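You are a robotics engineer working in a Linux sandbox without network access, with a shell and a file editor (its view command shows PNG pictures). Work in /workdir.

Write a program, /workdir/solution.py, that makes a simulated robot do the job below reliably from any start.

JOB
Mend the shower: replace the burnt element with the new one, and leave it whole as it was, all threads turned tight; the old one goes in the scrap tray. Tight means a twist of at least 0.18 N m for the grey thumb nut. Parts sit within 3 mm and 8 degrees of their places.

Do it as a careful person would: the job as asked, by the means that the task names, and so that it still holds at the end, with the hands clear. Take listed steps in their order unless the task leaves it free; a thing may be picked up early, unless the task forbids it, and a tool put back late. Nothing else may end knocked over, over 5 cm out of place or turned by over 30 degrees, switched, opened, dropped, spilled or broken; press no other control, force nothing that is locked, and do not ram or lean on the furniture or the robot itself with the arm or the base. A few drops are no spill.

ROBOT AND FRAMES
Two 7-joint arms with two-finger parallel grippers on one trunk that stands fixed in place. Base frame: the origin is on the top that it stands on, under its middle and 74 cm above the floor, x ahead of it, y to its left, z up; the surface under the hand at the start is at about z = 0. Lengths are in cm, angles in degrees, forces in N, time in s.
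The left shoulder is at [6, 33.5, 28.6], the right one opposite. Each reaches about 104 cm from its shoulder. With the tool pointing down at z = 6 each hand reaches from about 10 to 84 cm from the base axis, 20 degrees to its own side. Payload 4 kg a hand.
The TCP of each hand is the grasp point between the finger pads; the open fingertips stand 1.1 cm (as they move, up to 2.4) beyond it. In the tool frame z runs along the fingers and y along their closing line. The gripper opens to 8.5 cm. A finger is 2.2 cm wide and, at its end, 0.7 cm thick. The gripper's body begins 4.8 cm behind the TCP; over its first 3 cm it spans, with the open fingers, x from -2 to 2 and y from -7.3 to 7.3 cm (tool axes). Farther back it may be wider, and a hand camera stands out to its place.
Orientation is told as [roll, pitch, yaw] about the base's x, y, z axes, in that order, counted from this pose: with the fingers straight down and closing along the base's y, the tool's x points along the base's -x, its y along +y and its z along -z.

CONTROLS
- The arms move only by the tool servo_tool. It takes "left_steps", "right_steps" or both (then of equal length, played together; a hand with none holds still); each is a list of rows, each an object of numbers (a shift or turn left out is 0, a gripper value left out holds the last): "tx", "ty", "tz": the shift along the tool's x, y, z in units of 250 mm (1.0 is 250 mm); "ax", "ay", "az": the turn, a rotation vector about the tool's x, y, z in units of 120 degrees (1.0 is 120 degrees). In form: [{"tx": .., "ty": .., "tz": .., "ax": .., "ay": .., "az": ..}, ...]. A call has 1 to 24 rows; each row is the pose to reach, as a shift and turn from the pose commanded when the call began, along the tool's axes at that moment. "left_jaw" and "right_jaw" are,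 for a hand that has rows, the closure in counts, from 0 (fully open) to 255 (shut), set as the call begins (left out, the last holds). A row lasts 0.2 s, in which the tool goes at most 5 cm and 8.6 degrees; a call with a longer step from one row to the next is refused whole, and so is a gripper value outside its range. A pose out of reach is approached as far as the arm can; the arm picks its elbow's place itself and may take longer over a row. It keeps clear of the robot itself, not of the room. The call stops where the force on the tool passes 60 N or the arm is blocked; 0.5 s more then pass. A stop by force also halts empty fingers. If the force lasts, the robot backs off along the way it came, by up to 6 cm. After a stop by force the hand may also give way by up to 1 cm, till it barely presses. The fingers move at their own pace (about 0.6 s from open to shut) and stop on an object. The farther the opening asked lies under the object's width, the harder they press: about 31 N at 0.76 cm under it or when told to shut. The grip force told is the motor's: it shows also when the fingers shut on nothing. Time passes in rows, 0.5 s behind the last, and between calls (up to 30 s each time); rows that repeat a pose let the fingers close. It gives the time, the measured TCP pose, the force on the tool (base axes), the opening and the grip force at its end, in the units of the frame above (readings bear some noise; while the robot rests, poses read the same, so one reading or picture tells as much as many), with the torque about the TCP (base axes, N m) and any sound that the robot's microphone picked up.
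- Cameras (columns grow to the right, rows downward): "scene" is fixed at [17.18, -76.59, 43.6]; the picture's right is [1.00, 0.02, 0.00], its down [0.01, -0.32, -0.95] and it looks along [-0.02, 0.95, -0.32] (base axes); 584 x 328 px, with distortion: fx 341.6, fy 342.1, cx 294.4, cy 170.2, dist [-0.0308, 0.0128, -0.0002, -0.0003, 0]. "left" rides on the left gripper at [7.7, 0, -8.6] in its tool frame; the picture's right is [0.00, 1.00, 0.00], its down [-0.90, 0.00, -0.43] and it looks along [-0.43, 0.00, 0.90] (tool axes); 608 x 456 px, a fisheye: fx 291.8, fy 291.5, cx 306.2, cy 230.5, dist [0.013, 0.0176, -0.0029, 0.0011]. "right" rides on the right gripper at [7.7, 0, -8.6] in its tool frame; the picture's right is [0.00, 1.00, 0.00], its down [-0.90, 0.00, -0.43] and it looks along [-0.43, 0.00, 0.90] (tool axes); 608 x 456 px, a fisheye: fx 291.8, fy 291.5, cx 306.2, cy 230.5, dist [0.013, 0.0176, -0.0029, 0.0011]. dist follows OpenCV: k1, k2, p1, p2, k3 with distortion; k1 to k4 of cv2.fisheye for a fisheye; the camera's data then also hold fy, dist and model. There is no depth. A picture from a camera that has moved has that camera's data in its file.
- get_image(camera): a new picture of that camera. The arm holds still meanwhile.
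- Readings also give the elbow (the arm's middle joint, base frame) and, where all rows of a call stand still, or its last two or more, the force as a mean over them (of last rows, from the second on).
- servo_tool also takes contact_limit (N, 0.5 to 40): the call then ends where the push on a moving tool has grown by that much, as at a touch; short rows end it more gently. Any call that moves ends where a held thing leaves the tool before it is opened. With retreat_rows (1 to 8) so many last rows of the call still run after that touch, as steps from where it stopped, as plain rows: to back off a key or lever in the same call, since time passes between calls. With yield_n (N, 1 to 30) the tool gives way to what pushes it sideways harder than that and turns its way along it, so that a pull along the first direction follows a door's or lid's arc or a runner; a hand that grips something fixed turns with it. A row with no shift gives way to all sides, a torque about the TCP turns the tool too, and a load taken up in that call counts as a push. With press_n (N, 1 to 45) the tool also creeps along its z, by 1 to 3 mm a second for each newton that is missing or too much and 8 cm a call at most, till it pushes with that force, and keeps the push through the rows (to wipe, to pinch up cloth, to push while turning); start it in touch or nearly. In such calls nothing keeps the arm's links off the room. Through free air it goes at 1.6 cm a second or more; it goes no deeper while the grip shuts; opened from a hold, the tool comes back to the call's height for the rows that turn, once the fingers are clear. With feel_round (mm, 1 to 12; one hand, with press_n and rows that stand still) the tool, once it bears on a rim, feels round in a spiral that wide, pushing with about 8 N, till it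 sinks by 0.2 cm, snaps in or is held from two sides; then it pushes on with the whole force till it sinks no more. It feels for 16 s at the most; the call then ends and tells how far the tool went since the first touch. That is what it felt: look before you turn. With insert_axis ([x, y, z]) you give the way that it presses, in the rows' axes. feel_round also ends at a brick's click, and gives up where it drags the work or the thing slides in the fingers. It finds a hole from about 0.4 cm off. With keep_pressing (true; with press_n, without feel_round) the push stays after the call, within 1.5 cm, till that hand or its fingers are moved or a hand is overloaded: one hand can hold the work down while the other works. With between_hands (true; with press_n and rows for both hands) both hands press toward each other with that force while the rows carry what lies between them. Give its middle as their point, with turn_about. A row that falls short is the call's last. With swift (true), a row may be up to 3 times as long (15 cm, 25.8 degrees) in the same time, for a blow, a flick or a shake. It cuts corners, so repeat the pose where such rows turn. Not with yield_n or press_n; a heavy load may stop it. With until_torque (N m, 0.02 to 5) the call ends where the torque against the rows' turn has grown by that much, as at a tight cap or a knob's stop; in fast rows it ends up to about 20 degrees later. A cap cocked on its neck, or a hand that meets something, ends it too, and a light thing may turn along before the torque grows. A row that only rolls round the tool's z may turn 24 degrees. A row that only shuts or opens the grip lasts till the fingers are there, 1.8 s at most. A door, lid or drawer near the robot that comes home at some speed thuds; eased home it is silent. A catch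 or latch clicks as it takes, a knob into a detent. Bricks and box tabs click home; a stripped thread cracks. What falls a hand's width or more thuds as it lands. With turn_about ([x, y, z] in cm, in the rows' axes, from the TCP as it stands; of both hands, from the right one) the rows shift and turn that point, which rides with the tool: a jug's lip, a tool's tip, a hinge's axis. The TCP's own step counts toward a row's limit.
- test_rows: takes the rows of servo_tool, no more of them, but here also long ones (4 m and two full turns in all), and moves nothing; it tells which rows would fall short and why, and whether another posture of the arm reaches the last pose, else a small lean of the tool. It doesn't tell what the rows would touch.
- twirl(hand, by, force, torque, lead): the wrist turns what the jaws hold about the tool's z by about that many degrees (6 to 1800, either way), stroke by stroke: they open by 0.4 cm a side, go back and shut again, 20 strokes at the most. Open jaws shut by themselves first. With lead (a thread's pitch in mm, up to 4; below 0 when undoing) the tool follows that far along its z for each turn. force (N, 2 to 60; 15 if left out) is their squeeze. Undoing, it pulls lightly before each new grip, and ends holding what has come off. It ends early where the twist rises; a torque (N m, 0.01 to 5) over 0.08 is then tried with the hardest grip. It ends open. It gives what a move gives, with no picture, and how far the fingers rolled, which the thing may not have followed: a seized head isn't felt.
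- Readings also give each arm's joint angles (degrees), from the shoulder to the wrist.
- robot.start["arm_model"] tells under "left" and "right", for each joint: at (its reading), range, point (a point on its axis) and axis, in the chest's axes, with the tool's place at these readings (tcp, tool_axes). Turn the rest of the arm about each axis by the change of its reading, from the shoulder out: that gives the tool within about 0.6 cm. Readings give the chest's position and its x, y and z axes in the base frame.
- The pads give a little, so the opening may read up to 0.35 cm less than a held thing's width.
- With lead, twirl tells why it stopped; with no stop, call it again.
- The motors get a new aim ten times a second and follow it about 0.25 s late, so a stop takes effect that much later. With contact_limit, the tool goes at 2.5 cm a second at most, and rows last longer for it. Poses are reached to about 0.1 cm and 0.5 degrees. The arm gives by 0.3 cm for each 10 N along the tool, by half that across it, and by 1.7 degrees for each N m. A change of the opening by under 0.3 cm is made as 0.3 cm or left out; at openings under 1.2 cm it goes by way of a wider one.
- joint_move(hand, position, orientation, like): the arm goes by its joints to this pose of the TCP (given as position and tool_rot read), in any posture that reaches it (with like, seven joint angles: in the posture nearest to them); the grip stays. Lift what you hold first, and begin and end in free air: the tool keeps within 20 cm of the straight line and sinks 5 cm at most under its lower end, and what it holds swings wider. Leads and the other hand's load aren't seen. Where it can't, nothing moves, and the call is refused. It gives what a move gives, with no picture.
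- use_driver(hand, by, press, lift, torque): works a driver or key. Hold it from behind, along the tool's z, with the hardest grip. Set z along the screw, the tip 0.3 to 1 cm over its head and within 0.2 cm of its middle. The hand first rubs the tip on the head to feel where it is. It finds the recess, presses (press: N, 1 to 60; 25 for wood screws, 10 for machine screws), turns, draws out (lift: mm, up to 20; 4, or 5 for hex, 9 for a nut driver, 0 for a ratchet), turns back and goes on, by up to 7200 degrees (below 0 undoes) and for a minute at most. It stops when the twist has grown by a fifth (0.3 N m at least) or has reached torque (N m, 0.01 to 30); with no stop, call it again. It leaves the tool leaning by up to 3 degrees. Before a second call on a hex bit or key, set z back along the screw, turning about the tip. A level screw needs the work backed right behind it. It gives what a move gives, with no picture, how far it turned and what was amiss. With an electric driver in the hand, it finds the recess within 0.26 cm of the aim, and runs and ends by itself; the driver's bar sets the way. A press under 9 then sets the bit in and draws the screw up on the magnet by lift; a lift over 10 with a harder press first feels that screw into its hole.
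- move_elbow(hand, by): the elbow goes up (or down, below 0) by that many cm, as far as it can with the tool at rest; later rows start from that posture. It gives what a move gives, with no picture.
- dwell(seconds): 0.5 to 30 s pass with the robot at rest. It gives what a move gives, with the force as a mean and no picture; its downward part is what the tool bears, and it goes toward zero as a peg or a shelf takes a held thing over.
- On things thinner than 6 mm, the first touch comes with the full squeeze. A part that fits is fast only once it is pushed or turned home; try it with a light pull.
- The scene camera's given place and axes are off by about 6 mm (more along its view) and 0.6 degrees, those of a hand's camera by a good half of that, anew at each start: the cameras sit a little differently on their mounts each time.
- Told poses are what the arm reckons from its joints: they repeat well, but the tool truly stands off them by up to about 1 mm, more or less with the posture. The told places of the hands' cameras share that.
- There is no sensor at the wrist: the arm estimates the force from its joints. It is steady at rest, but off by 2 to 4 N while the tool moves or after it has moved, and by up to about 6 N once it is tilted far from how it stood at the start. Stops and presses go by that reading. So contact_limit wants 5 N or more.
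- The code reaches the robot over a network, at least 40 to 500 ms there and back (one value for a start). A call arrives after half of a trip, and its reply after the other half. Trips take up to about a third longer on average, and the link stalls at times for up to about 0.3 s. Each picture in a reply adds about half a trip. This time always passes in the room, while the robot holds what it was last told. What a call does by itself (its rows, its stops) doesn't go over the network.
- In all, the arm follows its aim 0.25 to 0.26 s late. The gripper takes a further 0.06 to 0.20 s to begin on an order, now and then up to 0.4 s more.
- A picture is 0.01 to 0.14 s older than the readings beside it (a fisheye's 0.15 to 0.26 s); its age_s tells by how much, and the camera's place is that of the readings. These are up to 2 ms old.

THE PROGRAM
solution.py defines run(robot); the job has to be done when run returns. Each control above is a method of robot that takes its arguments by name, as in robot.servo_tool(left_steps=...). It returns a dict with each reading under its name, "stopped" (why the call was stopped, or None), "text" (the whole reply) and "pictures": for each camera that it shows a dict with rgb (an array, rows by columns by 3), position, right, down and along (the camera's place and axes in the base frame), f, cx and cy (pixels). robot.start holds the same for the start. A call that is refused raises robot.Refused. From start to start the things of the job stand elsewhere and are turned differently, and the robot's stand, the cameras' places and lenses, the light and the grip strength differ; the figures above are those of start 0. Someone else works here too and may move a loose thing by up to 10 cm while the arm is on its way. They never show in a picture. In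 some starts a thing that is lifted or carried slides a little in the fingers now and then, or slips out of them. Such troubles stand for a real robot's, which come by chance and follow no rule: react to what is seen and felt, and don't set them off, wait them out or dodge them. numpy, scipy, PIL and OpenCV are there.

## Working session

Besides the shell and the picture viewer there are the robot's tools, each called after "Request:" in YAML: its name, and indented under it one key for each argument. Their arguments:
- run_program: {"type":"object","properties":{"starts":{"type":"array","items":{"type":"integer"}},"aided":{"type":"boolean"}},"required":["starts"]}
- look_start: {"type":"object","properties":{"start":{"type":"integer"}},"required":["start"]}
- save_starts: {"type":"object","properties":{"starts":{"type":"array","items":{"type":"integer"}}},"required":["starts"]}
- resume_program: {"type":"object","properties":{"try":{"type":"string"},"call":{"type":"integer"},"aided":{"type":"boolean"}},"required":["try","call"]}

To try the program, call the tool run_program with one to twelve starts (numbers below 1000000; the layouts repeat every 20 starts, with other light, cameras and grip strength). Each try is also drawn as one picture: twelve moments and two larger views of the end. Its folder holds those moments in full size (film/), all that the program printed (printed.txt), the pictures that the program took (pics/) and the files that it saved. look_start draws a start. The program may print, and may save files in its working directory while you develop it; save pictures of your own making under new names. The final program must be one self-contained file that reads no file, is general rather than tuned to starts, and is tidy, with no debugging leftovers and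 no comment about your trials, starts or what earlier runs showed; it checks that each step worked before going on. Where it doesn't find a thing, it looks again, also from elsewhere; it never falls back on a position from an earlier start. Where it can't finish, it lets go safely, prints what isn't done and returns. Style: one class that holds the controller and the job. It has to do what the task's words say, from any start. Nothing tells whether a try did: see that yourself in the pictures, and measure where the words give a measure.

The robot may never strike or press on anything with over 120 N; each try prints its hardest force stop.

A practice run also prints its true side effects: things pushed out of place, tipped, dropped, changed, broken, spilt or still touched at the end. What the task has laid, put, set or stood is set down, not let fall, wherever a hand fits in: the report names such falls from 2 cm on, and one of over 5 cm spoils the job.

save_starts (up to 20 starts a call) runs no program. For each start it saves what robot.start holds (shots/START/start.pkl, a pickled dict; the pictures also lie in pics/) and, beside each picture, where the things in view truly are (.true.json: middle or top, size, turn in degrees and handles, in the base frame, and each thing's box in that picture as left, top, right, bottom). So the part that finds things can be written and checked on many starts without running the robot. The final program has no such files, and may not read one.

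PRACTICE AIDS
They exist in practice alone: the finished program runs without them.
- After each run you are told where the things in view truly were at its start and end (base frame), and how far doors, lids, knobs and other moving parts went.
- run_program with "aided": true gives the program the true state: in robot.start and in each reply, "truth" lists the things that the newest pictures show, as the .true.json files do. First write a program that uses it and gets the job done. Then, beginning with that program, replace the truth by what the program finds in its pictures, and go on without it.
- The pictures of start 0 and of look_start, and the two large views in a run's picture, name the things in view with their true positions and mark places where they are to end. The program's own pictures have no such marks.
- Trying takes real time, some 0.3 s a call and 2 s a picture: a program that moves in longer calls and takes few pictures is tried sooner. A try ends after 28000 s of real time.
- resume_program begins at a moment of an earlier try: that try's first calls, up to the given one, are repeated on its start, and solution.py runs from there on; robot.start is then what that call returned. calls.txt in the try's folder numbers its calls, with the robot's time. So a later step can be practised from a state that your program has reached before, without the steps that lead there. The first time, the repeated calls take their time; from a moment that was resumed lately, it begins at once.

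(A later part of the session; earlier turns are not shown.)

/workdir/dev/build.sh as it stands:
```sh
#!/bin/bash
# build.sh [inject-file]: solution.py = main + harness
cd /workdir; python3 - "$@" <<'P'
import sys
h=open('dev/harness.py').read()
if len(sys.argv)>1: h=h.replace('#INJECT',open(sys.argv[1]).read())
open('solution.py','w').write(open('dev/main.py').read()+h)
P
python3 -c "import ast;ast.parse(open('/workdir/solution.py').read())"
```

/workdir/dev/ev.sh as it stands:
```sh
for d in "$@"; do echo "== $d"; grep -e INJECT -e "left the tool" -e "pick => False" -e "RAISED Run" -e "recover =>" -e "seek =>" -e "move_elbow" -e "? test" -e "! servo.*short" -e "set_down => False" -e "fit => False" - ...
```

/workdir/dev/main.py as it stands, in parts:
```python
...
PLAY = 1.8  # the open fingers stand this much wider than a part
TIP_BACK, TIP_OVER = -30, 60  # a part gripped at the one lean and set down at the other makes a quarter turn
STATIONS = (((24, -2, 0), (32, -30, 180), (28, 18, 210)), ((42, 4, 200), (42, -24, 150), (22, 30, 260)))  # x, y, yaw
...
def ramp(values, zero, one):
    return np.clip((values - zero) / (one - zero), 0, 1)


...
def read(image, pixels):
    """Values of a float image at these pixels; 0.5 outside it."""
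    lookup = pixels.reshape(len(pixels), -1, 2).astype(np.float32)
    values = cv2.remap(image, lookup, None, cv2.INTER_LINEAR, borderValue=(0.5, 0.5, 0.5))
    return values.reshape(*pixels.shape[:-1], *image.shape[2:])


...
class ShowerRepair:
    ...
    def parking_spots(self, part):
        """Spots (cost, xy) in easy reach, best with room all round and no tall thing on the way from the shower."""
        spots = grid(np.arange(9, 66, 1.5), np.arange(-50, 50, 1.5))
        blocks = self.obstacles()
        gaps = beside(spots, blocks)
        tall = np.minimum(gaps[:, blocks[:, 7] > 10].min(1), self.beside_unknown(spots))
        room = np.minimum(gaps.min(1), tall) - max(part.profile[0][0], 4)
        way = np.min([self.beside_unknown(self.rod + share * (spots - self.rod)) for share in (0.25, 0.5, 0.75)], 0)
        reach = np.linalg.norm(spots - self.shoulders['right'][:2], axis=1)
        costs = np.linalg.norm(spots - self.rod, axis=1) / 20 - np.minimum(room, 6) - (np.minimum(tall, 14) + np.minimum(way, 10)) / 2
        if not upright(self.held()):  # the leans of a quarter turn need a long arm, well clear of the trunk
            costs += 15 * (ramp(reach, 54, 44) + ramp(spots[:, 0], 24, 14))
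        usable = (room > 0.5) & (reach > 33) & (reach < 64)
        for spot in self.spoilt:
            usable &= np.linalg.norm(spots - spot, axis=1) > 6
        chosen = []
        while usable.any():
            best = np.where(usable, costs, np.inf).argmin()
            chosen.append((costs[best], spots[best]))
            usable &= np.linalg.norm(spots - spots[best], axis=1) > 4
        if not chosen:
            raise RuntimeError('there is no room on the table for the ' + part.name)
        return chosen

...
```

```bash
cd /workdir; python3 - <<'P'
s=open('dev/main.py').read()
def rep(a,b):
    global s
    assert s.count(a)==1,(s.count(a),a)
    s=s.replace(a,b)
rep("TIP_BACK, TIP_OVER = -30, 60  # a part gripped at the one lean and set down at the other makes a quarter turn","TIP_BACK, TIP_OVER = -30, 45  # a part gripped at the one lean and let go at the other settles a quarter turn on")
rep("ramp(reach, 54, 44)","ramp(reach, 48, 42)")
open('dev/main.py','w').write(s)
P
python3 dev/turn_off.py
```

```text
0 [21. 10.] inv [26.73 24.93] r 62 [  90.   72.   46. -135.] up -0.3 room -0.4 1s | lying [26.73 24.93] r 62 [  90.   72.   46. -135.] up 1.0 room -0.4 0s
1 [22.  5.] inv [ 52.5  -20.28] r 48 [101. -59.  54. 150.] up -0.3 room 2.2 1s | lying [ 52.5  -20.28] r 48 [101. -59.  54. 150.] up 1.0 room 2.2 0s
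2 [21.  5.] inv [23.73 23.43] r 59 [  93.   71.   47. -138.] up -0.3 room 0.7 1s | lying [23.73 23.43] r 59 [  93.   71.   47. -138.] up 1.0 room 0.7 0s
3 [21.  0.] inv [23.72 17.5 ] r 54 [  94.   60.   54. -143.] up -0.3 room 3.2 0s | lying [23.72 17.5 ] r 54 [  94.   60.   54. -143.] up 1.0 room 3.2 0s
4 [22. -0.] inv [23.73 20.43] r 56 [ 100.   75.   46. -144.] up -0.3 room 3.5 0s | lying [23.73 20.43] r 56 [ 100.   75.   46. -144.] up 1.0 room 3.5 0s
5 [27.  0.] inv [20.73 20.43] r 55 [  99.   72.   47. -144.] up -0.3 room 2.7 1s | lying [29.73 23.43] r 61 [  93.   76.   44. -137.] up 1.0 room 3.5 0s
6 [26. -5.] inv [23.73 18.93] r 55 [ 103.   77.   45. -147.] up -0.3 room 2.9 1s | lying [26.72 16.  ] r 53 [  97.   65.   52. -145.] up 1.0 room 5.1 0s
7 [21.  0.] inv [20.72 17.5 ] r 53 [  93.   58.   56. -143.] up -0.3 room 2.3 1s | lying [34.22 17.5 ] r 58 [  93.   69.   49. -139.] up 1.0 room 3.5 0s
8 [21.  5.] inv [31.23 23.43] r 62 [  93.   78.   43. -137.] up -0.3 room 2.0 0s | lying [31.23 23.43] r 62 [  93.   78.   43. -137.] up 1.0 room 2.0 0s
9 [21.  5.] inv [29.73 24.93] r 63 [  90.   74.   44. -134.] up -0.3 room 2.0 0s | lying [29.73 24.93] r 63 [  90.   74.   44. -134.] up 1.0 room 2.0 0s
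10 [21.  0.] inv [23.72 20.5 ] r 56 [  87.   58.   56. -138.] up -0.3 room 0.6 1s | lying [24.28 20.5 ] r 57 [ 49. -34.  89. 137.] up 1.0 room 2.0 0s
11 [ 17. -10.] inv [23.72 17.5 ] r 54 [  94.   60.   54. -143.] up -0.3 room 3.2 1s | lying [23.73 11.57] r 48 [  94.   51.   60. -148.] up 1.0 room 4.1 0s
12 [21.  5.] inv [29.73 23.43] r 61 [  93.   76.   44. -137.] up -0.3 room 2.2 0s | lying [29.73 23.43] r 61 [  93.   76.   44. -137.] up 1.0 room 2.2 0s
13 [26. 10.] inv [28.23 26.43] r 63 [  87.   71.   46. -131.] up -0.3 room 0.3 1s | lying [28.23 26.43] r 63 [  87.   71.   46. -131.] up 1.0 room 0.3 0s
14 [27. -5.] inv [23.72 19.  ] r 55 [  90.   59.   55. -140.] up -0.3 room 1.9 1s | lying [26.72 16.  ] r 53 [  97.   65.   52. -145.] up 1.0 room 5.1 0s
15 [22.  0.] inv [23.73 20.43] r 56 [ 100.   75.   46. -144.] up -0.3 room 3.5 1s | lying [23.73 20.43] r 56 [ 100.   75.   46. -144.] up 1.0 room 3.5 0s
16 [21.  5.] inv [31.23 23.43] r 62 [  93.   78.   43. -137.] up -0.3 room 1.9 1s | lying [31.23 23.43] r 62 [  93.   78.   43. -137.] up 1.0 room 1.9 0s
17 [26. 10.] inv [28.23 26.43] r 63 [  87.   71.   46. -131.] up -0.3 room 0.3 0s | lying [28.23 26.43] r 63 [  87.   71.   46. -131.] up 1.0 room 0.3 0s
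18 [22. 10.] inv [28.23 26.43] r 63 [  87.   71.   46. -131.] up -0.3 room 0.3 0s | lying [28.23 26.43] r 63 [  87.   71.   46. -131.] up 1.0 room 0.3 0s
19 [27. -0.] inv [20.73 20.43] r 55 [  99.   72.   47. -144.] up -0.3 room 2.7 1s | lying [34.22 19.  ] r 59 [  90.   67.   50. -136.] up 1.0 room 2.0 0s
```

```bash
cd /workdir; sed -i "s/^CHANCES=.*/CHANCES={('thumb nut','off'):1.0,('thumb nut','fit'):1.0,('new element','fit'):0.6,('burnt element','off'):0.5,('chamber','off'):0.2,('chamber','fit'):0.2}/" dev/inj1.py; bash dev/build.sh dev/inj1.py
```

```text
(no output)
```

Request:
run_program:
  starts: [75,77,86,90,88,74,91,92,93,94,95,96]
  aided: true

```text
start 75: the program ran to its end; ended at 1168 s after 724 calls; force stops 0; side effects: none; picture: runs/024_start75/film.png
truly, at the start (base frame, cm): shower rose middle [21.5, 0.0, 12.4], turned -90.0 degrees; new element middle [24.1, 17.2, 2.2], turned -165.0 degrees; grey thumb nut middle [21.5, 0.0, 16.5], turned -90.0 degrees; scrap top [19.7, -19.7, 0.4], turned -66.0 degrees; leaflet middle [48.6, -1.1, 13.3], turned -75.0 degrees
truly, at the end (base frame, cm): shower rose middle [21.5, 0.0, 12.4], turned -98.0 degrees; new element middle [21.5, 0.0, 10.0], turned 150.0 degrees; grey thumb nut middle [21.5, 0.0, 16.5], turned 156.0 degrees; burnt element middle [18.1, -20.2, 2.2], turned 136.0 degrees; scrap top [19.7, -19.7, 0.4], turned -66.0 degrees; leaflet middle [48.6, -1.1, 13.3], turned -75.0 degrees; scrap tray middle [19.7, -19.7, 1.5], turned -66.0 degrees
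The shower is mended.

start 77: the program ran to its end; ended at 1360 s after 954 calls; force stops 0; side effects: none; picture: runs/024_start77/film.png
truly, at the start (base frame, cm): shower rose middle [26.5, 10.0, 12.4], turned -90.0 degrees; new element middle [30.9, 31.9, 2.2], turned 89.0 degrees; grey thumb nut middle [26.5, 10.0, 16.5], turned -90.0 degrees; scrap top [24.6, -10.7, 0.4], turned -62.0 degrees; leaflet middle [47.3, 6.7, 13.3], turned -86.0 degrees; scrap tray middle [24.6, -10.7, 1.5], turned -62.0 degrees
truly, at the end (base frame, cm): blue heating chamber middle [22.5, 26.5, 3.1], turned -76.0 degrees; red sealing ring middle [22.4, 26.6, 5.9], turned -77.0 degrees; shower rose middle [39.0, -36.5, 3.2], turned -155.0 degrees; new element middle [52.4, -45.4, 1.9], turned 0.0 degrees; grey thumb nut middle [9.1, 16.0, 1.0], turned 161.0 degrees; burnt element middle [24.5, -11.0, 2.6], turned -110.0 degrees; scrap top [24.6, -10.7, 0.4], turned -62.0 degrees
Stopped, as the new element cannot be taken up. Not done: fit the new element; fit the chamber; fit the sealing ring; fit the rose; fit the thumb nut.

start 86: the program ran to its end; ended at 1140 s after 560 calls; force stops 0; side effects: yd element burnt was dropped, not set down; picture: runs/024_start86/film.png
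truly, at the start (base frame, cm): shower rose middle [26.5, -5.0, 12.4], turned -90.0 degrees; new element middle [31.1, 9.9, 2.2], turned -66.0 degrees; grey thumb nut middle [26.5, -5.0, 16.5], turned -90.0 degrees; scrap top [21.7, -26.8, 0.4], turned -103.0 degrees; leaflet middle [54.2, 4.1, 13.3], turned -111.0 degrees
truly, at the end (base frame, cm): shower rose middle [26.5, -5.0, 12.4], turned -90.0 degrees; new element middle [26.5, -5.0, 10.0], turned -93.0 degrees; grey thumb nut middle [26.5, -5.0, 16.5], turned 90.0 degrees; burnt element middle [21.7, -27.0, 2.6], turned 177.0 degrees; scrap top [21.7, -26.8, 0.4], turned -103.0 degrees; leaflet middle [54.2, 4.1, 13.3], turned -111.0 degrees; scrap tray middle [21.7, -26.8, 1.5], turned -103.0 degrees
The shower is mended.

start 90: the program ran to its end; ended at 982 s after 531 calls; force stops 0; side effects: yd element burnt was dropped, not set down; picture: runs/024_start90/film.png
truly, at the start (base frame, cm): shower rose middle [21.5, 0.0, 12.4], turned -90.0 degrees; new element middle [23.5, 16.3, 2.2], turned 127.0 degrees; grey thumb nut middle [21.5, 0.0, 16.5], turned -90.0 degrees; scrap top [23.6, -19.9, 0.4], turned -93.0 degrees; leaflet middle [55.8, -9.1, 13.3], turned -100.0 degrees; scrap tray middle [23.6, -19.9, 1.5], turned -93.0 degrees
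truly, at the end (base frame, cm): shower rose middle [21.5, 0.0, 12.4], turned -90.0 degrees; new element middle [21.5, 0.0, 10.0], turned 149.0 degrees; grey thumb nut middle [21.5, 0.0, 16.5], turned 121.0 degrees; burnt element middle [23.3, -20.0, 2.6], turned 136.0 degrees; scrap top [23.6, -19.9, 0.4], turned -93.0 degrees; scrap tray middle [23.6, -19.9, 1.5], turned -93.0 degrees; leaflet middle [55.8, -9.1, 13.3], turned -100.0 degrees
The shower is mended.

start 88: the program ran to its end; ended at 1108 s after 736 calls; force stops 0; side effects: none; picture: runs/024_start88/film.png
truly, at the start (base frame, cm): shower rose middle [21.5, 5.0, 12.4], turned -90.0 degrees; new element middle [6.1, 15.3, 2.2], turned 99.0 degrees; grey thumb nut middle [21.5, 5.0, 16.5], turned -90.0 degrees; scrap top [11.0, -14.1, 0.4], turned -60.0 degrees; leaflet middle [50.6, 1.5, 13.3], turned -110.0 degrees; scrap tray middle [11.0, -14.1, 1.5], turned -60.0 degrees
truly, at the end (base frame, cm): shower rose middle [21.5, 5.0, 12.4], turned -90.0 degrees; new element middle [21.5, 5.0, 10.0], turned 150.0 degrees; grey thumb nut middle [21.5, 5.0, 16.5], turned 38.0 degrees; burnt element middle [10.4, -14.9, 2.6], turned -112.0 degrees; scrap top [11.0, -14.1, 0.4], turned -60.0 degrees; leaflet middle [50.6, 1.5, 13.3], turned -110.0 degrees; scrap tray middle [11.0, -14.1, 1.5], turned -60.0 degrees
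The shower is mended.

start 74: the program ran to its end; ended at 455 s after 218 calls; force stops 0; side effects: yd element burnt was dropped, not set down; picture: runs/024_start74/film.png
truly, at the start (base frame, cm): shower rose middle [26.5, -5.0, 12.4], turned -90.0 degrees; new element middle [30.7, 10.9, 2.2], turned -15.0 degrees; grey thumb nut middle [26.5, -5.0, 16.5], turned -90.0 degrees; scrap top [25.1, -31.3, 0.4], turned -126.0 degrees; leaflet middle [59.2, -4.8, 13.3], turned -93.0 degrees; scrap tray middle [25.1, -31.3, 1.5], turned -126.0 degrees
truly, at the end (base frame, cm): blue heating chamber middle [43.5, -39.5, 3.1], turned -159.0 degrees; red sealing ring middle [43.5, -39.6, 5.9], turned -159.0 degrees; shower rose middle [27.0, 26.6, 3.2], turned -69.0 degrees; new element middle [30.7, 10.9, 2.2], turned -15.0 degrees; grey thumb nut middle [18.0, 14.5, 1.0], turned -150.0 degrees; burnt element middle [57.4, -34.3, 1.9], turned -30.0 degrees; scrap top [25.1, -31.5, 0.4], turned -126.0 degrees; leaflet middle [59.2, -4.8, 13.3], turned -93.0 degrees; scrap tray middle [25.1, -31.5, 1.5], turned -126.0 degrees
Stopped, as a place is out of reach. Not done: put the burnt element in the scrap tray; find the contacts; fit the new element; fit the chamber; fit the sealing ring; fit the rose; fit the thumb nut.

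start 91: the program ran to its end; ended at 918 s after 488 calls; force stops 0; side effects: none; picture: runs/024_start91/film.png
truly, at the start (base frame, cm): shower rose middle [16.5, -10.0, 12.4], turned -90.0 degrees; new element middle [22.8, 7.2, 2.2], turned -132.0 degrees; grey thumb nut middle [16.5, -10.0, 16.5], turned -90.0 degrees; scrap top [19.9, -32.1, 0.4], turned -100.0 degrees; leaflet middle [50.7, -14.2, 13.3], turned -85.0 degrees; scrap tray middle [19.9, -32.1, 1.5], turned -100.0 degrees
truly, at the end (base frame, cm): shower rose middle [16.5, -10.0, 12.4], turned -94.0 degrees; new element middle [16.5, -10.0, 10.0], turned -91.0 degrees; grey thumb nut middle [16.5, -10.0, 16.5], turned 50.0 degrees; burnt element middle [18.9, -31.4, 2.6], turned 177.0 degrees; scrap top [19.9, -32.1, 0.4], turned -100.0 degrees; scrap tray middle [19.9, -32.1, 1.5], turned -100.0 degrees; leaflet middle [50.7, -14.2, 13.3], turned -85.0 degrees
solution.py:397: UserWarning: Gimbal lock detected. Setting third angle to zero since it is not possible to uniquely determine all angles.
  elif all(map(self.reaches, [goal] + way)) and self.clearance(way, gap, blocks) > -0.5:
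The shower is mended.

start 92: the program ran to its end; ended at 1183 s after 820 calls; force stops 0; side effects: none; picture: runs/024_start92/film.png
truly, at the start (base frame, cm): shower rose middle [21.5, 5.0, 12.4], turned -90.0 degrees; new element middle [6.4, 18.8, 2.2], turned 118.0 degrees; grey thumb nut middle [21.5, 5.0, 16.5], turned -90.0 degrees; scrap top [16.2, -19.1, 0.4], turned -103.0 degrees; leaflet middle [49.7, 2.6, 13.3], turned -107.0 degrees
truly, at the end (base frame, cm): blue heating chamber middle [36.0, 21.9, 3.1], turned -38.0 degrees; red sealing ring middle [36.0, 22.0, 5.9], turned -38.0 degrees; shower rose middle [37.5, -45.4, 3.2], turned -177.0 degrees; new element middle [24.0, 18.9, 1.8], turned 165.0 degrees; grey thumb nut middle [25.5, 24.9, 1.0], turned 0.0 degrees; burnt element middle [14.9, -20.2, 2.6], turned -127.0 degrees; scrap top [16.2, -19.1, 0.4], turned -103.0 degrees; leaflet middle [49.7, 2.6, 13.3], turned -107.0 degrees
Stopped, as the new element cannot be taken up. Not done: fit the new element; fit the chamber; fit the sealing ring; fit the rose; fit the thumb nut.

start 93: the program ran to its end; ended at 658 s after 365 calls; force stops 0; side effects: none; picture: runs/024_start93/film.png
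truly, at the start (base frame, cm): shower rose middle [26.5, 10.0, 12.4], turned -90.0 degrees; new element middle [14.0, 22.2, 2.2], turned 154.0 degrees; grey thumb nut middle [26.5, 10.0, 16.5], turned -90.0 degrees; scrap top [28.2, -14.7, 0.4], turned -113.0 degrees; leaflet middle [56.1, 6.6, 13.3], turned -97.0 degrees; scrap tray middle [28.2, -14.7, 1.5], turned -113.0 degrees
truly, at the end (base frame, cm): blue heating chamber middle [9.0, 13.0, 3.1], turned -50.0 degrees; red sealing ring middle [9.1, 13.0, 5.9], turned -49.0 degrees; shower rose middle [40.5, -30.5, 3.2], turned -155.0 degrees; new element middle [22.7, 8.7, 10.2], turned 102.0 degrees; grey thumb nut middle [24.1, 27.9, 1.0], turned 1.0 degrees; burnt element middle [28.1, -14.6, 2.3], turned 122.0 degrees; scrap top [28.2, -14.7, 0.4], turned -113.0 degrees
Stopped, as the new element is nowhere to be seen. Not done: fit the new element; fit the chamber; fit the sealing ring; fit the rose; fit the thumb nut.

start 94: the program ran to its end; ended at 1103 s after 597 calls; force stops 0; side effects: none; picture: runs/024_start94/film.png
truly, at the start (base frame, cm): shower rose middle [26.5, -5.0, 12.4], turned -90.0 degrees; new element middle [30.7, 10.9, 2.2], turned -15.0 degrees; grey thumb nut middle [26.5, -5.0, 16.5], turned -90.0 degrees; scrap top [25.1, -31.3, 0.4], turned -126.0 degrees; leaflet middle [59.2, -4.8, 13.3], turned -93.0 degrees; scrap tray middle [25.1, -31.3, 1.5], turned -126.0 degrees
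truly, at the end (base frame, cm): shower rose middle [26.5, -5.0, 12.4], turned -90.0 degrees; new element middle [26.5, -5.0, 10.0], turned 31.0 degrees; grey thumb nut middle [26.5, -5.0, 16.5], turned -120.0 degrees; burnt element middle [23.9, -30.5, 2.6], turned -175.0 degrees; scrap top [25.1, -31.3, 0.4], turned -126.0 degrees; leaflet middle [59.2, -4.8, 13.3], turned -93.0 degrees; scrap tray middle [25.1, -31.3, 1.5], turned -126.0 degrees
The shower is mended.

start 95: the program ran to its end; ended at 1147 s after 586 calls; force stops 0; side effects: yd element burnt was dropped, not set down; picture: runs/024_start95/film.png
truly, at the start (base frame, cm): shower rose middle [21.5, 0.0, 12.4], turned -90.0 degrees; new element middle [24.1, 17.2, 2.2], turned -165.0 degrees; grey thumb nut middle [21.5, 0.0, 16.5], turned -90.0 degrees; scrap top [19.7, -19.7, 0.4], turned -66.0 degrees; leaflet middle [48.6, -1.1, 13.3], turned -75.0 degrees; scrap tray middle [19.7, -19.7, 1.5], turned -66.0 degrees
truly, at the end (base frame, cm): shower rose middle [21.5, 0.0, 12.4], turned -95.0 degrees; new element middle [21.5, 0.0, 10.0], turned 150.0 degrees; grey thumb nut middle [21.5, 0.0, 16.5], turned -169.0 degrees; burnt element middle [19.4, -20.3, 2.6], turned 151.0 degrees; scrap top [19.7, -19.7, 0.4], turned -66.0 degrees; leaflet middle [48.6, -1.1, 13.3], turned -75.0 degrees; scrap tray middle [19.7, -19.7, 1.5], turned -66.0 degrees
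The shower is mended.

start 96: the program ran to its end; ended at 698 s after 435 calls; force stops 0; side effects: yd shower nut on the floor; picture: runs/024_start96/film.png
truly, at the start (base frame, cm): shower rose middle [21.5, 5.0, 12.4], turned -90.0 degrees; new element middle [31.9, 15.9, 2.2], turned 131.0 degrees; grey thumb nut middle [21.5, 5.0, 16.5], turned -90.0 degrees; scrap top [11.4, -17.8, 0.4], turned -98.0 degrees; leaflet middle [59.4, 3.7, 13.3], turned -87.0 degrees; scrap tray middle [11.4, -17.8, 1.5], turned -98.0 degrees
truly, at the end (base frame, cm): shower rose middle [21.5, 5.0, 12.4], turned -95.0 degrees; new element middle [21.5, 5.0, 10.0], turned 151.0 degrees; grey thumb nut middle [279.3, 242.0, -72.3], turned 36.0 degrees; burnt element middle [9.8, -18.0, 2.6], turned -147.0 degrees; scrap top [11.4, -17.8, 0.4], turned -98.0 degrees
Stopped, as the thumb nut is nowhere to be seen. Not done: fit the thumb nut.
```

```bash
cd /workdir; sh dev/ev.sh runs/024_start77 runs/024_start92 runs/024_start74 runs/024_start93 2>&1 | cut -c1-200
```

```text
== runs/024_start77
 40 11 74.5 ? test 4 every row is in reach
 63 12 312.7 ! move_elbow {'hand': 'right', 'by': 25} -> None None (26.47,9.97,21.38) gap 3.29 F (1.30,1.40,0.00) J7 110.60 
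 68 12 317.8 INJECTED DROP thumb nut P([ 8.93 16.09 17.2 ] yaw -45 up -1.00)
 87 15 340.2 seek => None P([ 9.86 16.1 0. ] yaw -0 up 1.00)err [-0.14 0.1 0. ] true yaw 56.0 tilt 0
 87 15 340.2 recover => None 
 163 25 441.3 INJECTED DROP chamber P([22.5 26.52 19.72] yaw -105 up -1.00)
 182 28 461.8 seek => None P([22.37 26.67 0. ] yaw -0 up 1.00)err [-0.03 0.07 0. ] true yaw -76.0 tilt 0
 182 28 461.8 recover => None 
 274 44 565.2 seek => None P([30.9 31.99 0. ] yaw -1 up 1.00)err [0. 0.09 0. ] true yaw 89.0 tilt 0
 299 48 593.2 INJECTED DROP new element P([29.05 26.36 27.77] yaw -87 up -1.00)
 334 54 635.1 seek => None P([28.99 34.85 1.9 ] yaw 88 up 0.00)err [ 0.06 0.05 -0. ] true yaw 177.0 tilt 90
 334 54 635.1 recover => None 
 360 57 672.4 ! move_elbow {'hand': 'right', 'by': 25} -> None None (50.95,-43.93,12.53) gap 5.57 F (0.90,2.00,0.60) J7 -22.90 
 362 57 674.2 ! move_elbow {'hand': 'right', 'by': 25} -> None None (50.95,-43.93,12.54) gap 5.57 F (0.00,1.40,0.50) J7 -35.80 
 379 60 692.6 seek => None P([ 51.15 -43.66 1.9 ] yaw 135 up -0.00)err [ 0.01 -0.02 -0. ] true yaw 45.0 tilt 90
 420 66 741.2 seek => None P([ 50.18 -45.71 1.9 ] yaw 165 up -0.00)err [-0.1 0.02 0. ] true yaw -105.0 tilt 90
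 446 69 775.4 ? test 5 right hand would fall short: row 4, 5 (row 4: joint 6, 7 at its end (1 is at the shoulder); short by 0.3 cm and 61.0 degrees; another pos
 447 69 775.4 ? test 11 right hand would fall short: row 10, 11 (row 10: joint 6, 7 at its end (1 is at the shoulder); short by 3.7 cm and 54.0 degrees; another
 466 72 799.0 seek => None P([ 52.66 -47.63 1.9 ] yaw 87 up 0.00)err [-0.03 0.07 -0.05] true yaw 0.0 tilt 90
 490 75 825.5 ? test 5 right hand would fall short: row 4, 5 (row 4: joint 6, 7 at its end (1 is at the shoulder); short by 0.3 cm and 61.0 degrees; another pos
 491 75 825.5 ? test 11 right hand would fall short: row 10, 11 (row 10: joint 6, 7 at its end (1 is at the shoulder); short by 3.8 cm and 54.0 degrees; another
 534 81 875.8 ? test 5 right hand would fall short: row 4, 5 (row 4: joint 6, 7 at its end (1 is at the shoulder); short by 0.3 cm and 61.0 degrees; another pos
 535 81 875.8 ? test 11 right hand would fall short: row 10, 11 (row 10: joint 6, 7 at its end (1 is at the shoulder); short by 3.7 cm and 54.0 degrees; another
 569 86 917.3 ! move_elbow {'hand': 'right', 'by': 25} -> None None (52.38,-45.57,14.50) gap 3.69 F (-0.20,0.80,0.40) J7 100.90 
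 834 122 1221.5 ! move_elbow {'hand': 'right', 'by': 25} -> None None (52.53,-45.55,14.53) gap 3.69 F (-0.60,1.20,0.60) J7 95.40 
 952 138 1356.8 fetch RAISED RuntimeError('the new element cannot be taken up')
== runs/024_start92
 40 11 67.7 ? test 4 every row is in reach
 61 12 303.9 ! move_elbow {'hand': 'right', 'by': 25} -> None None (21.48,5.09,21.42) gap 3.28 F (0.80,-1.80,0.10) J7 116.70 
 65 12 310.1 INJECTED DROP thumb nut P([25.55 25.06 14.29] yaw -105 up -1.00)
 84 15 330.9 seek => None P([25.43 25.26 0. ] yaw -0 up 1.00)err [-0.17 0.16 0. ] true yaw 2.0 tilt 0
 84 15 330.9 recover => None 
 140 24 398.4 ! move_elbow {'hand': 'right', 'by': 25} -> None None (37.52,-45.52,17.52) gap 7.16 F (0.00,-0.20,0.60) J7 17.40 
 216 36 491.5 seek => None P([ 15. -20.05 0.4 ] yaw -37 up 1.00)err [0.1 0.15 0. ] true yaw -127.0 tilt 0
 217 36 493.8 ! move_elbow {'hand': 'right', 'by': 25} -> None None (15.95,-19.02,22.00) gap 4.77 F (0.20,-0.30,0.70) J7 70.80 
 236 40 512.7 seek => None P([ 6.33 18.9 0. ] yaw 28 up 1.00)err [-0.07 0.1 0. ] true yaw 118.0 tilt 0
 258 44 534.9 INJECTED DROP new element P([ 6.31 18.87 19.81] yaw -30 up -1.00)
 292 50 573.5 seek => None P([ 2.64 11.75 4.4 ] yaw -180 up -1.00)err [-0.06 0.15 0. ] true yaw 168.0 tilt 180
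 292 50 573.5 recover => None 
 306 52 590.8 ? test 4 right hand would fall short: row 1, 2, 3, 4 (row 1: the arm would meet the other arm; short by 2.5 cm and 18.0 degrees; another posture of 
 308 52 590.8 ? test 4 right hand would fall short: row 1, 2, 3, 4 (row 1: the arm would meet the other arm; short by 5.3 cm and 27.0 degrees; another posture of 
 331 55 625.8 ! move_elbow {'hand': 'right', 'by': 25} -> None None (28.45,19.01,16.39) gap 5.61 F (0.40,-0.90,-0.30) J7 -6.10 
 336 56 630.7 seek => None P([25.72 19.51 1.9 ] yaw -1 up 0.00)err [-0.08 -0.03 0. ] true yaw 90.0 tilt 90
 337 56 633.2 ! move_elbow {'hand': 'right', 'by': 25} -> None None (28.38,18.98,16.45) gap 5.61 F (0.60,1.20,-1.20) J7 74.50 
 374 62 677.8 seek => None P([25.29 16.36 1.9 ] yaw 73 up 0.00)err [0.03 0.06 0. ] true yaw -15.0 tilt 90
 411 68 719.8 seek => None P([23.92 16.63 1.9 ] yaw 73 up 0.00)err [0.06 0.03 0. ] true yaw -15.0 tilt 90
 818 134 1179.1 fetch RAISED RuntimeError('the new element cannot be taken up')
== runs/024_start74
 39 11 62.4 ? test 4 every row is in reach
 59 12 283.3 INJECTED DROP thumb nut P([18.01 14.42 11.18] yaw -105 up -1.00)
 74 14 299.2 ! move_elbow {'hand': 'right', 'by': 25} -> None None (17.94,14.41,14.98) gap 5.12 F (-0.60,-0.60,-0.70) J7 -5.80 
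 79 15 303.5 seek => None P([17.63 14.34 0. ] yaw -0 up 1.00)err [-0.07 0.14 0. ] true yaw -150.0 tilt 0
 79 15 303.5 recover => None 
 80 15 305.2 ! move_elbow {'hand': 'right', 'by': 25} -> None None (17.94,14.36,14.88) gap 5.12 F (1.00,1.20,-0.40) J7 66.20 
 163 27 396.4 ! move_elbow {'hand': 'right', 'by': 25} -> None None (43.54,-39.55,15.21) gap 5.60 F (1.00,1.20,-0.50) J7 3.00 
 181 28 418.0 INJECTED DROP burnt element P([ 26.17 -11.6 23.95] yaw -159 up -1.00)
 216 34 451.6 seek => None P([30.65 -8.2 3.4 ] yaw -2 up 0.00)err [-24.55 26.02 1.5 ] true yaw -30.0 tilt 90
 216 34 451.6 recover => None 
 216 34 451.6 pick RAISED RuntimeError('a place is out of reach')
 216 34 451.6 fetch RAISED RuntimeError('a place is out of reach')
== runs/024_start93
 39 11 68.0 ? test 4 every row is in reach
 60 12 309.1 ! move_elbow {'hand': 'right', 'by': 25} -> None None (26.48,9.96,21.38) gap 3.28 F (-1.20,0.10,-0.60) J7 111.10 
 65 12 316.0 INJECTED DROP thumb nut P([24.02 28.11 17.52] yaw -105 up -1.00)
 84 15 335.9 seek => None P([24.73 28.78 0. ] yaw -0 up 1.00)err [-0.17 0.18 0. ] true yaw 1.0 tilt 0
 84 15 335.9 recover => None 
 178 28 447.3 INJECTED DROP burnt element P([26.83 2.25 23.99] yaw -147 up -1.00)
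 196 31 464.2 seek => None P([23.78 -5.4 1.9 ] yaw 56 up 0.00)err [-0.09 0.02 -0.05] true yaw 144.0 tilt 90
 196 31 464.2 recover => None 
 248 40 522.3 seek => None P([ 26.45 -16.04 2.3 ] yaw 35 up 0.00)err [ 0.15 -0.18 0. ] true yaw 122.0 tilt 90
 258 42 532.8 ! move_elbow {'hand': 'right', 'by': 25} -> None None (14.31,15.28,16.18) gap 4.81 F (0.50,-0.40,0.60) J7 -63.60 
 268 44 542.4 seek => None P([13.95 22.29 0. ] yaw -56 up 1.00)err [-0.05 0.09 0. ] true yaw 154.0 tilt 0
 291 48 567.5 INJECTED DROP new element P([25.14 11.05 23.9 ] yaw -110 up -0.99)
 364 64 656.3 seek RAISED RuntimeError('the new element is nowhere to be seen')
 364 64 656.3 recover RAISED RuntimeError('the new element is nowhere to be seen')
```

```bash
cd /workdir; grep -n -e "choose" -e "pick " -e "seek =>" -e "set_down" -e "close_on" -e "lower" -e take_hold runs/024_start77/log.txt | awk '$2>330 || $1+0>0' | sed -n '/ 334 /,/ 620 /p' | grep -v look_round | cut -c1-190 | grep -v "choose [12]\.[0-9]* P.*J7 -\?\(80\|0\)$" | head -90
```

```text
247: 334  54  635.1   seek => None P([28.99 34.85  1.9 ] yaw 88 up 0.00)err [ 0.06  0.05 -0.  ] true yaw 177.0 tilt 90
250: 334  54  635.1   pick new element False
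251: 335  54  635.1    choose 5.70 P([29.06 36.87  2.72] yaw -92 up -0.98) 12 room 2.9 J7 20
253: 343  55  646.0     take_hold P([28.99 34.85  1.9 ] yaw 88 up 0.00) => None hold [-2.2   0.01  0.4 ] err [-0.04  0.05  0.05] true yaw 177.0 tilt 90
254: 343  55  646.0    close_on P([29.06 36.87  2.72] yaw -92 up -0.98) => True 
256: 347  56  650.4   pick => True 
258: 347  56  650.4    set_down [27] (12) 1.80
259: 348  56  650.4     choose 0.96 P([ 52.4  -45.41   2.77] yaw 135 up -0.98) room 2.8 J7 -53
262: 357  57  668.4     lower 6 => True z 2.76 foot 1.91
266: 361  57  672.4       choose 3.00 P([ 52.52 -45.45  25.91] yaw 85 up -1.00) room 3.5 J7 -80
269: 374  59  686.1       choose 3.00 P([ 52.52 -45.45  25.91] yaw -115 up -1.00) room 3.8 J7 80
278: 379  60  692.6     seek => None P([ 51.15 -43.66   1.9 ] yaw 135 up -0.00)err [ 0.01 -0.02 -0.  ] true yaw 45.0 tilt 90
279: 379  60  692.6    set_down => True 
281: 379  60  692.6   pick new element False
282: 380  60  692.6    choose 4.70 P([ 51.93 -44.44   2.55] yaw 135 up -1.00) 0 room 2.5 J7 -31
284: 389  61  706.4     take_hold P([ 51.15 -43.66   1.9 ] yaw 135 up -0.00) => None hold [-1.12  0.07  0.64] err [ 0.01 -0.02 -0.  ] true yaw 44.0 tilt 90
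285: 389  61  706.4    close_on P([ 51.93 -44.44   2.55] yaw 135 up -1.00) => True 
287: 393  62  710.8   pick => True 
289: 393  62  710.8    set_down [27] (0) 1.80
290: 394  62  710.8     choose 0.96 P([ 51.48 -45.17   2.55] yaw 165 up -1.00) room 3.2 J7 -0
293: 400  63  718.9     lower 6 => True z 2.53 foot 1.89
296: 403  63  721.8       choose 3.00 P([ 52.55 -45.57  25.9 ] yaw 85 up -1.00) room 3.5 J7 -80
298: 415  65  734.7       choose 3.00 P([ 52.55 -45.57  25.9 ] yaw -115 up -1.00) room 3.8 J7 80
307: 420  66  741.2     seek => None P([ 50.18 -45.71   1.9 ] yaw 165 up -0.00)err [-0.1   0.02  0.  ] true yaw -105.0 tilt 90
308: 420  66  741.2    set_down => True 
310: 420  66  741.2   pick new element False
311: 421  66  741.2    choose 4.20 P([ 52.3  -46.28   2.55] yaw 165 up -1.00) 0 room 2.1 J7 1
313: 430  67  754.2     take_hold P([ 50.18 -45.71   1.9 ] yaw 165 up -0.00) => None hold [-2.28 -0.05  0.7 ] err [-0.1   0.02  0.  ] true yaw -90.0 tilt 90
314: 430  67  754.2    close_on P([ 52.3  -46.28   2.55] yaw 165 up -1.00) => True 
316: 434  68  758.7   pick => True 
318: 434  68  758.7    set_down [27] (0) 1.80
319: 435  68  758.7     choose 0.96 P([ 52.55 -45.42   2.6 ] yaw -90 up -1.00) room 3.1 J7 105
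322: 443  69  772.4     lower 6 => True z 2.59 foot 1.90
327: 448  69  775.4       choose 3.50 P([ 52.53 -45.53  25.91] yaw 95 up -1.00) room 3.5 J7 -70
329: 461  71  792.5       choose 3.00 P([ 52.53 -45.53  25.91] yaw -115 up -1.00) room 3.8 J7 80
338: 466  72  799.0     seek => None P([ 52.66 -47.63   1.9 ] yaw 87 up 0.00)err [-0.03  0.07 -0.05] true yaw 0.0 tilt 90
339: 466  72  799.0    set_down => True 
341: 466  72  799.0   pick new element False
342: 467  72  799.0    choose 4.20 P([ 52.77 -45.43   2.55] yaw -93 up -1.00) 0 room 2.7 J7 102
344: 476  73  810.3     take_hold P([ 52.66 -47.63   1.9 ] yaw 87 up 0.00) => None hold [-2.24 -0.01  0.64] err [0.07 0.07 0.  ] true yaw 1.0 tilt 89
345: 476  73  810.3    close_on P([ 52.77 -45.43   2.55] yaw -93 up -1.00) => True 
347: 480  74  814.9   pick => True 
349: 480  74  814.9    set_down [27] (0) 1.80
350: 481  74  814.9     choose 0.96 P([ 52.51 -45.46   2.58] yaw -90 up -1.00) room 3.1 J7 105
353: 487  75  822.8     lower 6 => True z 2.59 foot 1.94
358: 492  75  825.5       choose 3.50 P([ 52.44 -45.48  25.91] yaw 95 up -1.00) room 3.5 J7 -70
360: 505  77  842.6       choose 3.00 P([ 52.44 -45.48  25.91] yaw -115 up -1.00) room 3.8 J7 80
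369: 510  78  849.3     seek => None P([ 52.5  -47.67   1.9 ] yaw 90 up 0.00)err [-0.    0.03  0.05] true yaw 0.0 tilt 90
370: 510  78  849.3    set_down => True 
372: 510  78  849.3   pick new element False
373: 511  78  849.3    choose 4.20 P([ 52.5  -45.47   2.55] yaw -90 up -1.00) 0 room 3.1 J7 105
375: 520  79  860.6     take_hold P([ 52.5  -47.67   1.9 ] yaw 90 up 0.00) => None hold [-2.18  0.03  0.63] err [-0.    0.03  0.05] true yaw 0.0 tilt 90
376: 520  79  860.6    close_on P([ 52.5  -45.47   2.55] yaw -90 up -1.00) => True 
378: 524  80  865.2   pick => True 
380: 524  80  865.2    set_down [27] (0) 1.80
381: 525  80  865.2     choose 0.96 P([ 52.48 -45.52   2.53] yaw -90 up -1.00) room 3.2 J7 105
384: 531  81  873.0     lower 6 => True z 2.54 foot 1.91
389: 536  81  875.8       choose 3.50 P([ 52.53 -45.53  25.9 ] yaw 95 up -1.00) room 3.5 J7 -70
391: 549  83  892.8       choose 3.00 P([ 52.53 -45.53  25.9 ] yaw -115 up -1.00) room 3.8 J7 80
400: 554  84  899.4     seek => None P([ 52.52 -47.75   1.9 ] yaw 94 up 0.00)err [-0.14  0.05  0.05] true yaw 0.0 tilt 90
401: 554  84  899.4    set_down => True 
403: 554  84  899.4   pick new element False
404: 555  84  899.4    choose 4.20 P([ 52.36 -45.55   2.55] yaw -86 up -1.00) 0 room 3.6 J7 109
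406: 564  85  911.0     take_hold P([ 52.52 -47.75   1.9 ] yaw 94 up 0.00) => None hold [-2.14  0.04  0.73] err [0.06 0.05 0.05] true yaw 4.0 tilt 90
407: 564  85  911.0    close_on P([ 52.36 -45.55   2.55] yaw -86 up -1.00) => True 
409: 568  86  915.6   pick => True 
411: 568  86  915.6    set_down [27] (0) 1.80
413: 570  86  917.3     choose 0.96 P([ 52.46 -45.56   2.63] yaw -90 up -1.00) room 3.2 J7 105
416: 576  87  924.7     lower 6 => True z 2.62 foot 1.89
421: 581  87  927.3       choose 3.50 P([ 52.41 -45.47  25.9 ] yaw 95 up -1.00) room 3.5 J7 -70
423: 594  89  944.3       choose 3.00 P([ 52.41 -45.47  25.9 ] yaw -115 up -1.00) room 3.9 J7 80
432: 599  90  950.8     seek => None P([ 52.29 -47.66   1.9 ] yaw 88 up 0.00)err [-0.03  0.04  0.  ] true yaw 0.0 tilt 90
433: 599  90  950.8    set_down => True 
435: 599  90  950.8   pick new element False
436: 600  90  950.8    choose 4.20 P([ 52.37 -45.46   2.55] yaw -92 up -1.00) 0 room 3.1 J7 103
438: 609  91  962.7     take_hold P([ 52.29 -47.66   1.9 ] yaw 88 up 0.00) => None hold [-2.15 -0.06  0.75] err [-0.03  0.04  0.05] true yaw -4.0 tilt 90
439: 609  91  962.7    close_on P([ 52.37 -45.46   2.55] yaw -92 up -1.00) => True 
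441: 613  92  967.3   pick => True 
443: 613  92  967.3    set_down [27] (0) 1.80
444: 614  92  967.3     choose 0.96 P([ 52.56 -45.55   2.65] yaw -90 up -1.00) room 3.1 J7 105
447: 620  93  974.9     lower 6 => True z 2.63 foot 1.88
```

```bash
cd /workdir; grep -e "choose" -e "pick " -e "seek =>" -e "set_down" -e "close_on" -e "lower" -e take_hold runs/024_start92/log.txt | awk '$1>290 && $1<470' | cut -c1-190 | grep -v "choose [12]\.[0-9]* P.*J7 -\?\(80\|0\)$" | head -90; echo; awk '$1>180' runs/024_start74/log.txt | cut -c1-190
```

```text
 292  50  573.5   seek => None P([ 2.64 11.75  4.4 ] yaw -180 up -1.00)err [-0.06  0.15  0.  ] true yaw 168.0 tilt 180
 292  50  573.5   pick new element False
 293  50  573.5    choose 0.20 P([ 2.4  11.99  2.79] yaw -45 up -0.87) -30 room 3.4 J7 22
 301  51  586.3     take_hold P([ 2.64 11.75  4.4 ] yaw -180 up -1.00) => None hold [-1.09  0.01 -1.29] err [-0.16  0.15 -0.  ] true yaw 168.0 tilt 180
 301  51  586.3    close_on P([ 2.4  11.99  2.79] yaw -45 up -0.87) => True 
 305  52  590.8   pick => True 
 305  52  590.8    set_down [28] (45) 1.80
 307  52  590.8     choose -2.26 P([28.06 19.    2.84] yaw 180 up -0.71) room 0.5 J7 -139
 318  53  611.7     lower 6 => True z 2.90 foot 3.04
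 336  56  630.7     seek => None P([25.72 19.51  1.9 ] yaw -1 up 0.00)err [-0.08 -0.03  0.  ] true yaw 90.0 tilt 90
 336  56  630.7    set_down => True 
 336  56  630.7   pick new element False
 338  56  633.2    choose 4.70 P([29.02 19.45  2.55] yaw 179 up -1.00) 0 room 1.6 J7 -67
 346  57  645.9     take_hold P([25.72 19.51  1.9 ] yaw -1 up 0.00) => None hold [-3.28 -0.04  0.63] err [0.02 0.07 0.  ] true yaw 89.0 tilt 90
 346  57  645.9    close_on P([29.02 19.45  2.55] yaw 179 up -1.00) => True 
 350  58  650.4   pick => True 
 350  58  650.4    set_down [28] (0) 1.80
 351  58  650.4     choose -1.46 P([24.3  20.03  2.53] yaw -105 up -1.00) room 3.2 J7 4
 357  59  659.6     lower 6 => True z 2.51 foot 1.88
 374  62  677.8     seek => None P([25.29 16.36  1.9 ] yaw 73 up 0.00)err [0.03 0.06 0.  ] true yaw -15.0 tilt 90
 374  62  677.8    set_down => True 
 374  62  677.8   pick new element False
 375  62  677.8    choose 4.20 P([25.93 18.46  2.55] yaw -107 up -1.00) 0 room 3.0 J7 4
 383  63  689.7     take_hold P([25.29 16.36  1.9 ] yaw 73 up 0.00) => None hold [-2.18  0.02  0.73] err [ 0.03  0.16 -0.05] true yaw -22.0 tilt 90
 383  63  689.7    close_on P([25.93 18.46  2.55] yaw -107 up -1.00) => True 
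 387  64  694.2   pick => True 
 387  64  694.2    set_down [28] (0) 1.80
 388  64  694.2     choose -1.46 P([23.97 18.99  2.63] yaw -105 up -1.00) room 3.6 J7 4
 394  65  701.8     lower 6 => True z 2.64 foot 1.91
 411  68  719.8     seek => None P([23.92 16.63  1.9 ] yaw 73 up 0.00)err [0.06 0.03 0.  ] true yaw -15.0 tilt 90
 411  68  719.8    set_down => True 
 411  68  719.8   pick new element False
 412  68  719.8    choose 4.20 P([24.56 18.73  2.55] yaw -107 up -1.00) 0 room 3.2 J7 3
 420  69  731.0     take_hold P([23.92 16.63  1.9 ] yaw 73 up 0.00) => None hold [-2.17 -0.05  0.7 ] err [-0.04  0.13  0.  ] true yaw -20.0 tilt 89
 420  69  731.0    close_on P([24.56 18.73  2.55] yaw -107 up -1.00) => True 
 424  70  735.5   pick => True 
 424  70  735.5    set_down [28] (0) 1.80
 425  70  735.5     choose -1.46 P([24.04 18.96  2.6 ] yaw -105 up -1.00) room 3.6 J7 4
 431  71  743.0     lower 6 => True z 2.60 foot 1.90
 448  74  761.0     seek => None P([23.52 16.92  1.9 ] yaw 75 up 0.00)err [-0.01  0.15  0.05] true yaw -15.0 tilt 90
 448  74  761.0    set_down => True 
 448  74  761.0   pick new element False
 449  74  761.0    choose 4.20 P([24.09 19.05  2.55] yaw -105 up -1.00) 0 room 3.6 J7 4
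 457  75  773.0     take_hold P([23.52 16.92  1.9 ] yaw 75 up 0.00) => None hold [-2.15 -0.    0.64] err [-0.01  0.15  0.05] true yaw -16.0 tilt 90
 457  75  773.0    close_on P([24.09 19.05  2.55] yaw -105 up -1.00) => True 
 461  76  777.5   pick => True 
 461  76  777.5    set_down [28] (0) 1.80
 462  76  777.5     choose -1.46 P([23.99 18.95  2.56] yaw -105 up -1.00) room 3.5 J7 4
 468  77  785.2     lower 6 => True z 2.56 foot 1.91

 181  28  418.0    INJECTED DROP burnt element P([ 26.17 -11.6   23.95] yaw -159 up -1.00)
 182  28  419.2      ! servo_tool {'right_jaw': 118} -> None thud, thud (25.93,-15.86,24.09) gap 4.56 F (-0.30,1.70,-1.80) J7 -40.10 
 183  28  420.4   look_round RAISED InterruptedError()
 183  28  420.4  scrap RAISED InterruptedError()
 183  28  420.4  recover burnt element
 184  28  421.4   seek burnt element
 184  28  421.4    look_round [ 25.92 -15.83   2.2 ]
 185  28  421.4     choose 1.75 P([ 25.92 -15.83  16.2 ] yaw 141 up -1.00) room 5.2 J7 -80
 190  29  424.8     choose 1.75 P([ 25.92 -15.83  16.2 ] yaw -139 up -1.00) room 5.3 J7 -0
 195  30  429.4     choose 1.75 P([ 25.92 -15.83  16.2 ] yaw -59 up -1.00) room 5.6 J7 80
 199  31  434.0    look_round => (view,view,view) 
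 199  31  434.0    search dark => (0.39,P([32.94 -8.49  1.5 ] yaw -0 up 1.00)) 
 199  31  434.0    look_round [32.94 -8.49  3.7 ]
 200  31  434.0     choose 1.75 P([32.94 -8.49 17.7 ] yaw 142 up -1.00) room 5.7 J7 -80
 207  32  442.5     choose 1.75 P([32.94 -8.49 17.7 ] yaw -138 up -1.00) room 2.5 J7 0
 212  33  447.1     choose 1.75 P([32.94 -8.49 17.7 ] yaw -58 up -1.00) room 4.5 J7 80
 216  34  451.6    look_round => (view,view,view) 
 216  34  451.6     search dark => (0.40,P([33.12 -8.09  1.5 ] yaw -0 up 1.00)) 
 216  34  451.6     search dark => (0.52,P([30.65 -8.2   3.4 ] yaw -2 up 0.00)) 
 216  34  451.6     fit_face burnt element => (1.04,P([32.46 -7.23  1.5 ] yaw -0 up 1.00)) 
 216  34  451.6     fit_face burnt element => (0.89,P([33.35 -7.16  1.5 ] yaw -0 up 1.00)) 
 216  34  451.6     fit_face burnt element => (0.83,P([33.73 -7.92  1.5 ] yaw -0 up 1.00)) 
 216  34  451.6    which_way_up burnt element => P([30.65 -8.2   3.4 ] yaw -2 up 0.00) 
 216  34  451.6   seek => None P([30.65 -8.2   3.4 ] yaw -2 up 0.00)err [-24.55  26.02   1.5 ] true yaw -30.0 tilt 90
 216  34  451.6  recover => None 
 216  34  451.6  fetch burnt element
 216  34  451.6   pick burnt element False
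 216  34  451.6   pick RAISED RuntimeError('a place is out of reach')
 216  34  451.6  fetch RAISED RuntimeError('a place is out of reach')
 216  34  451.6  withdraw
 218  34  455.2  withdraw => None 
 218  34  455.2  end
```

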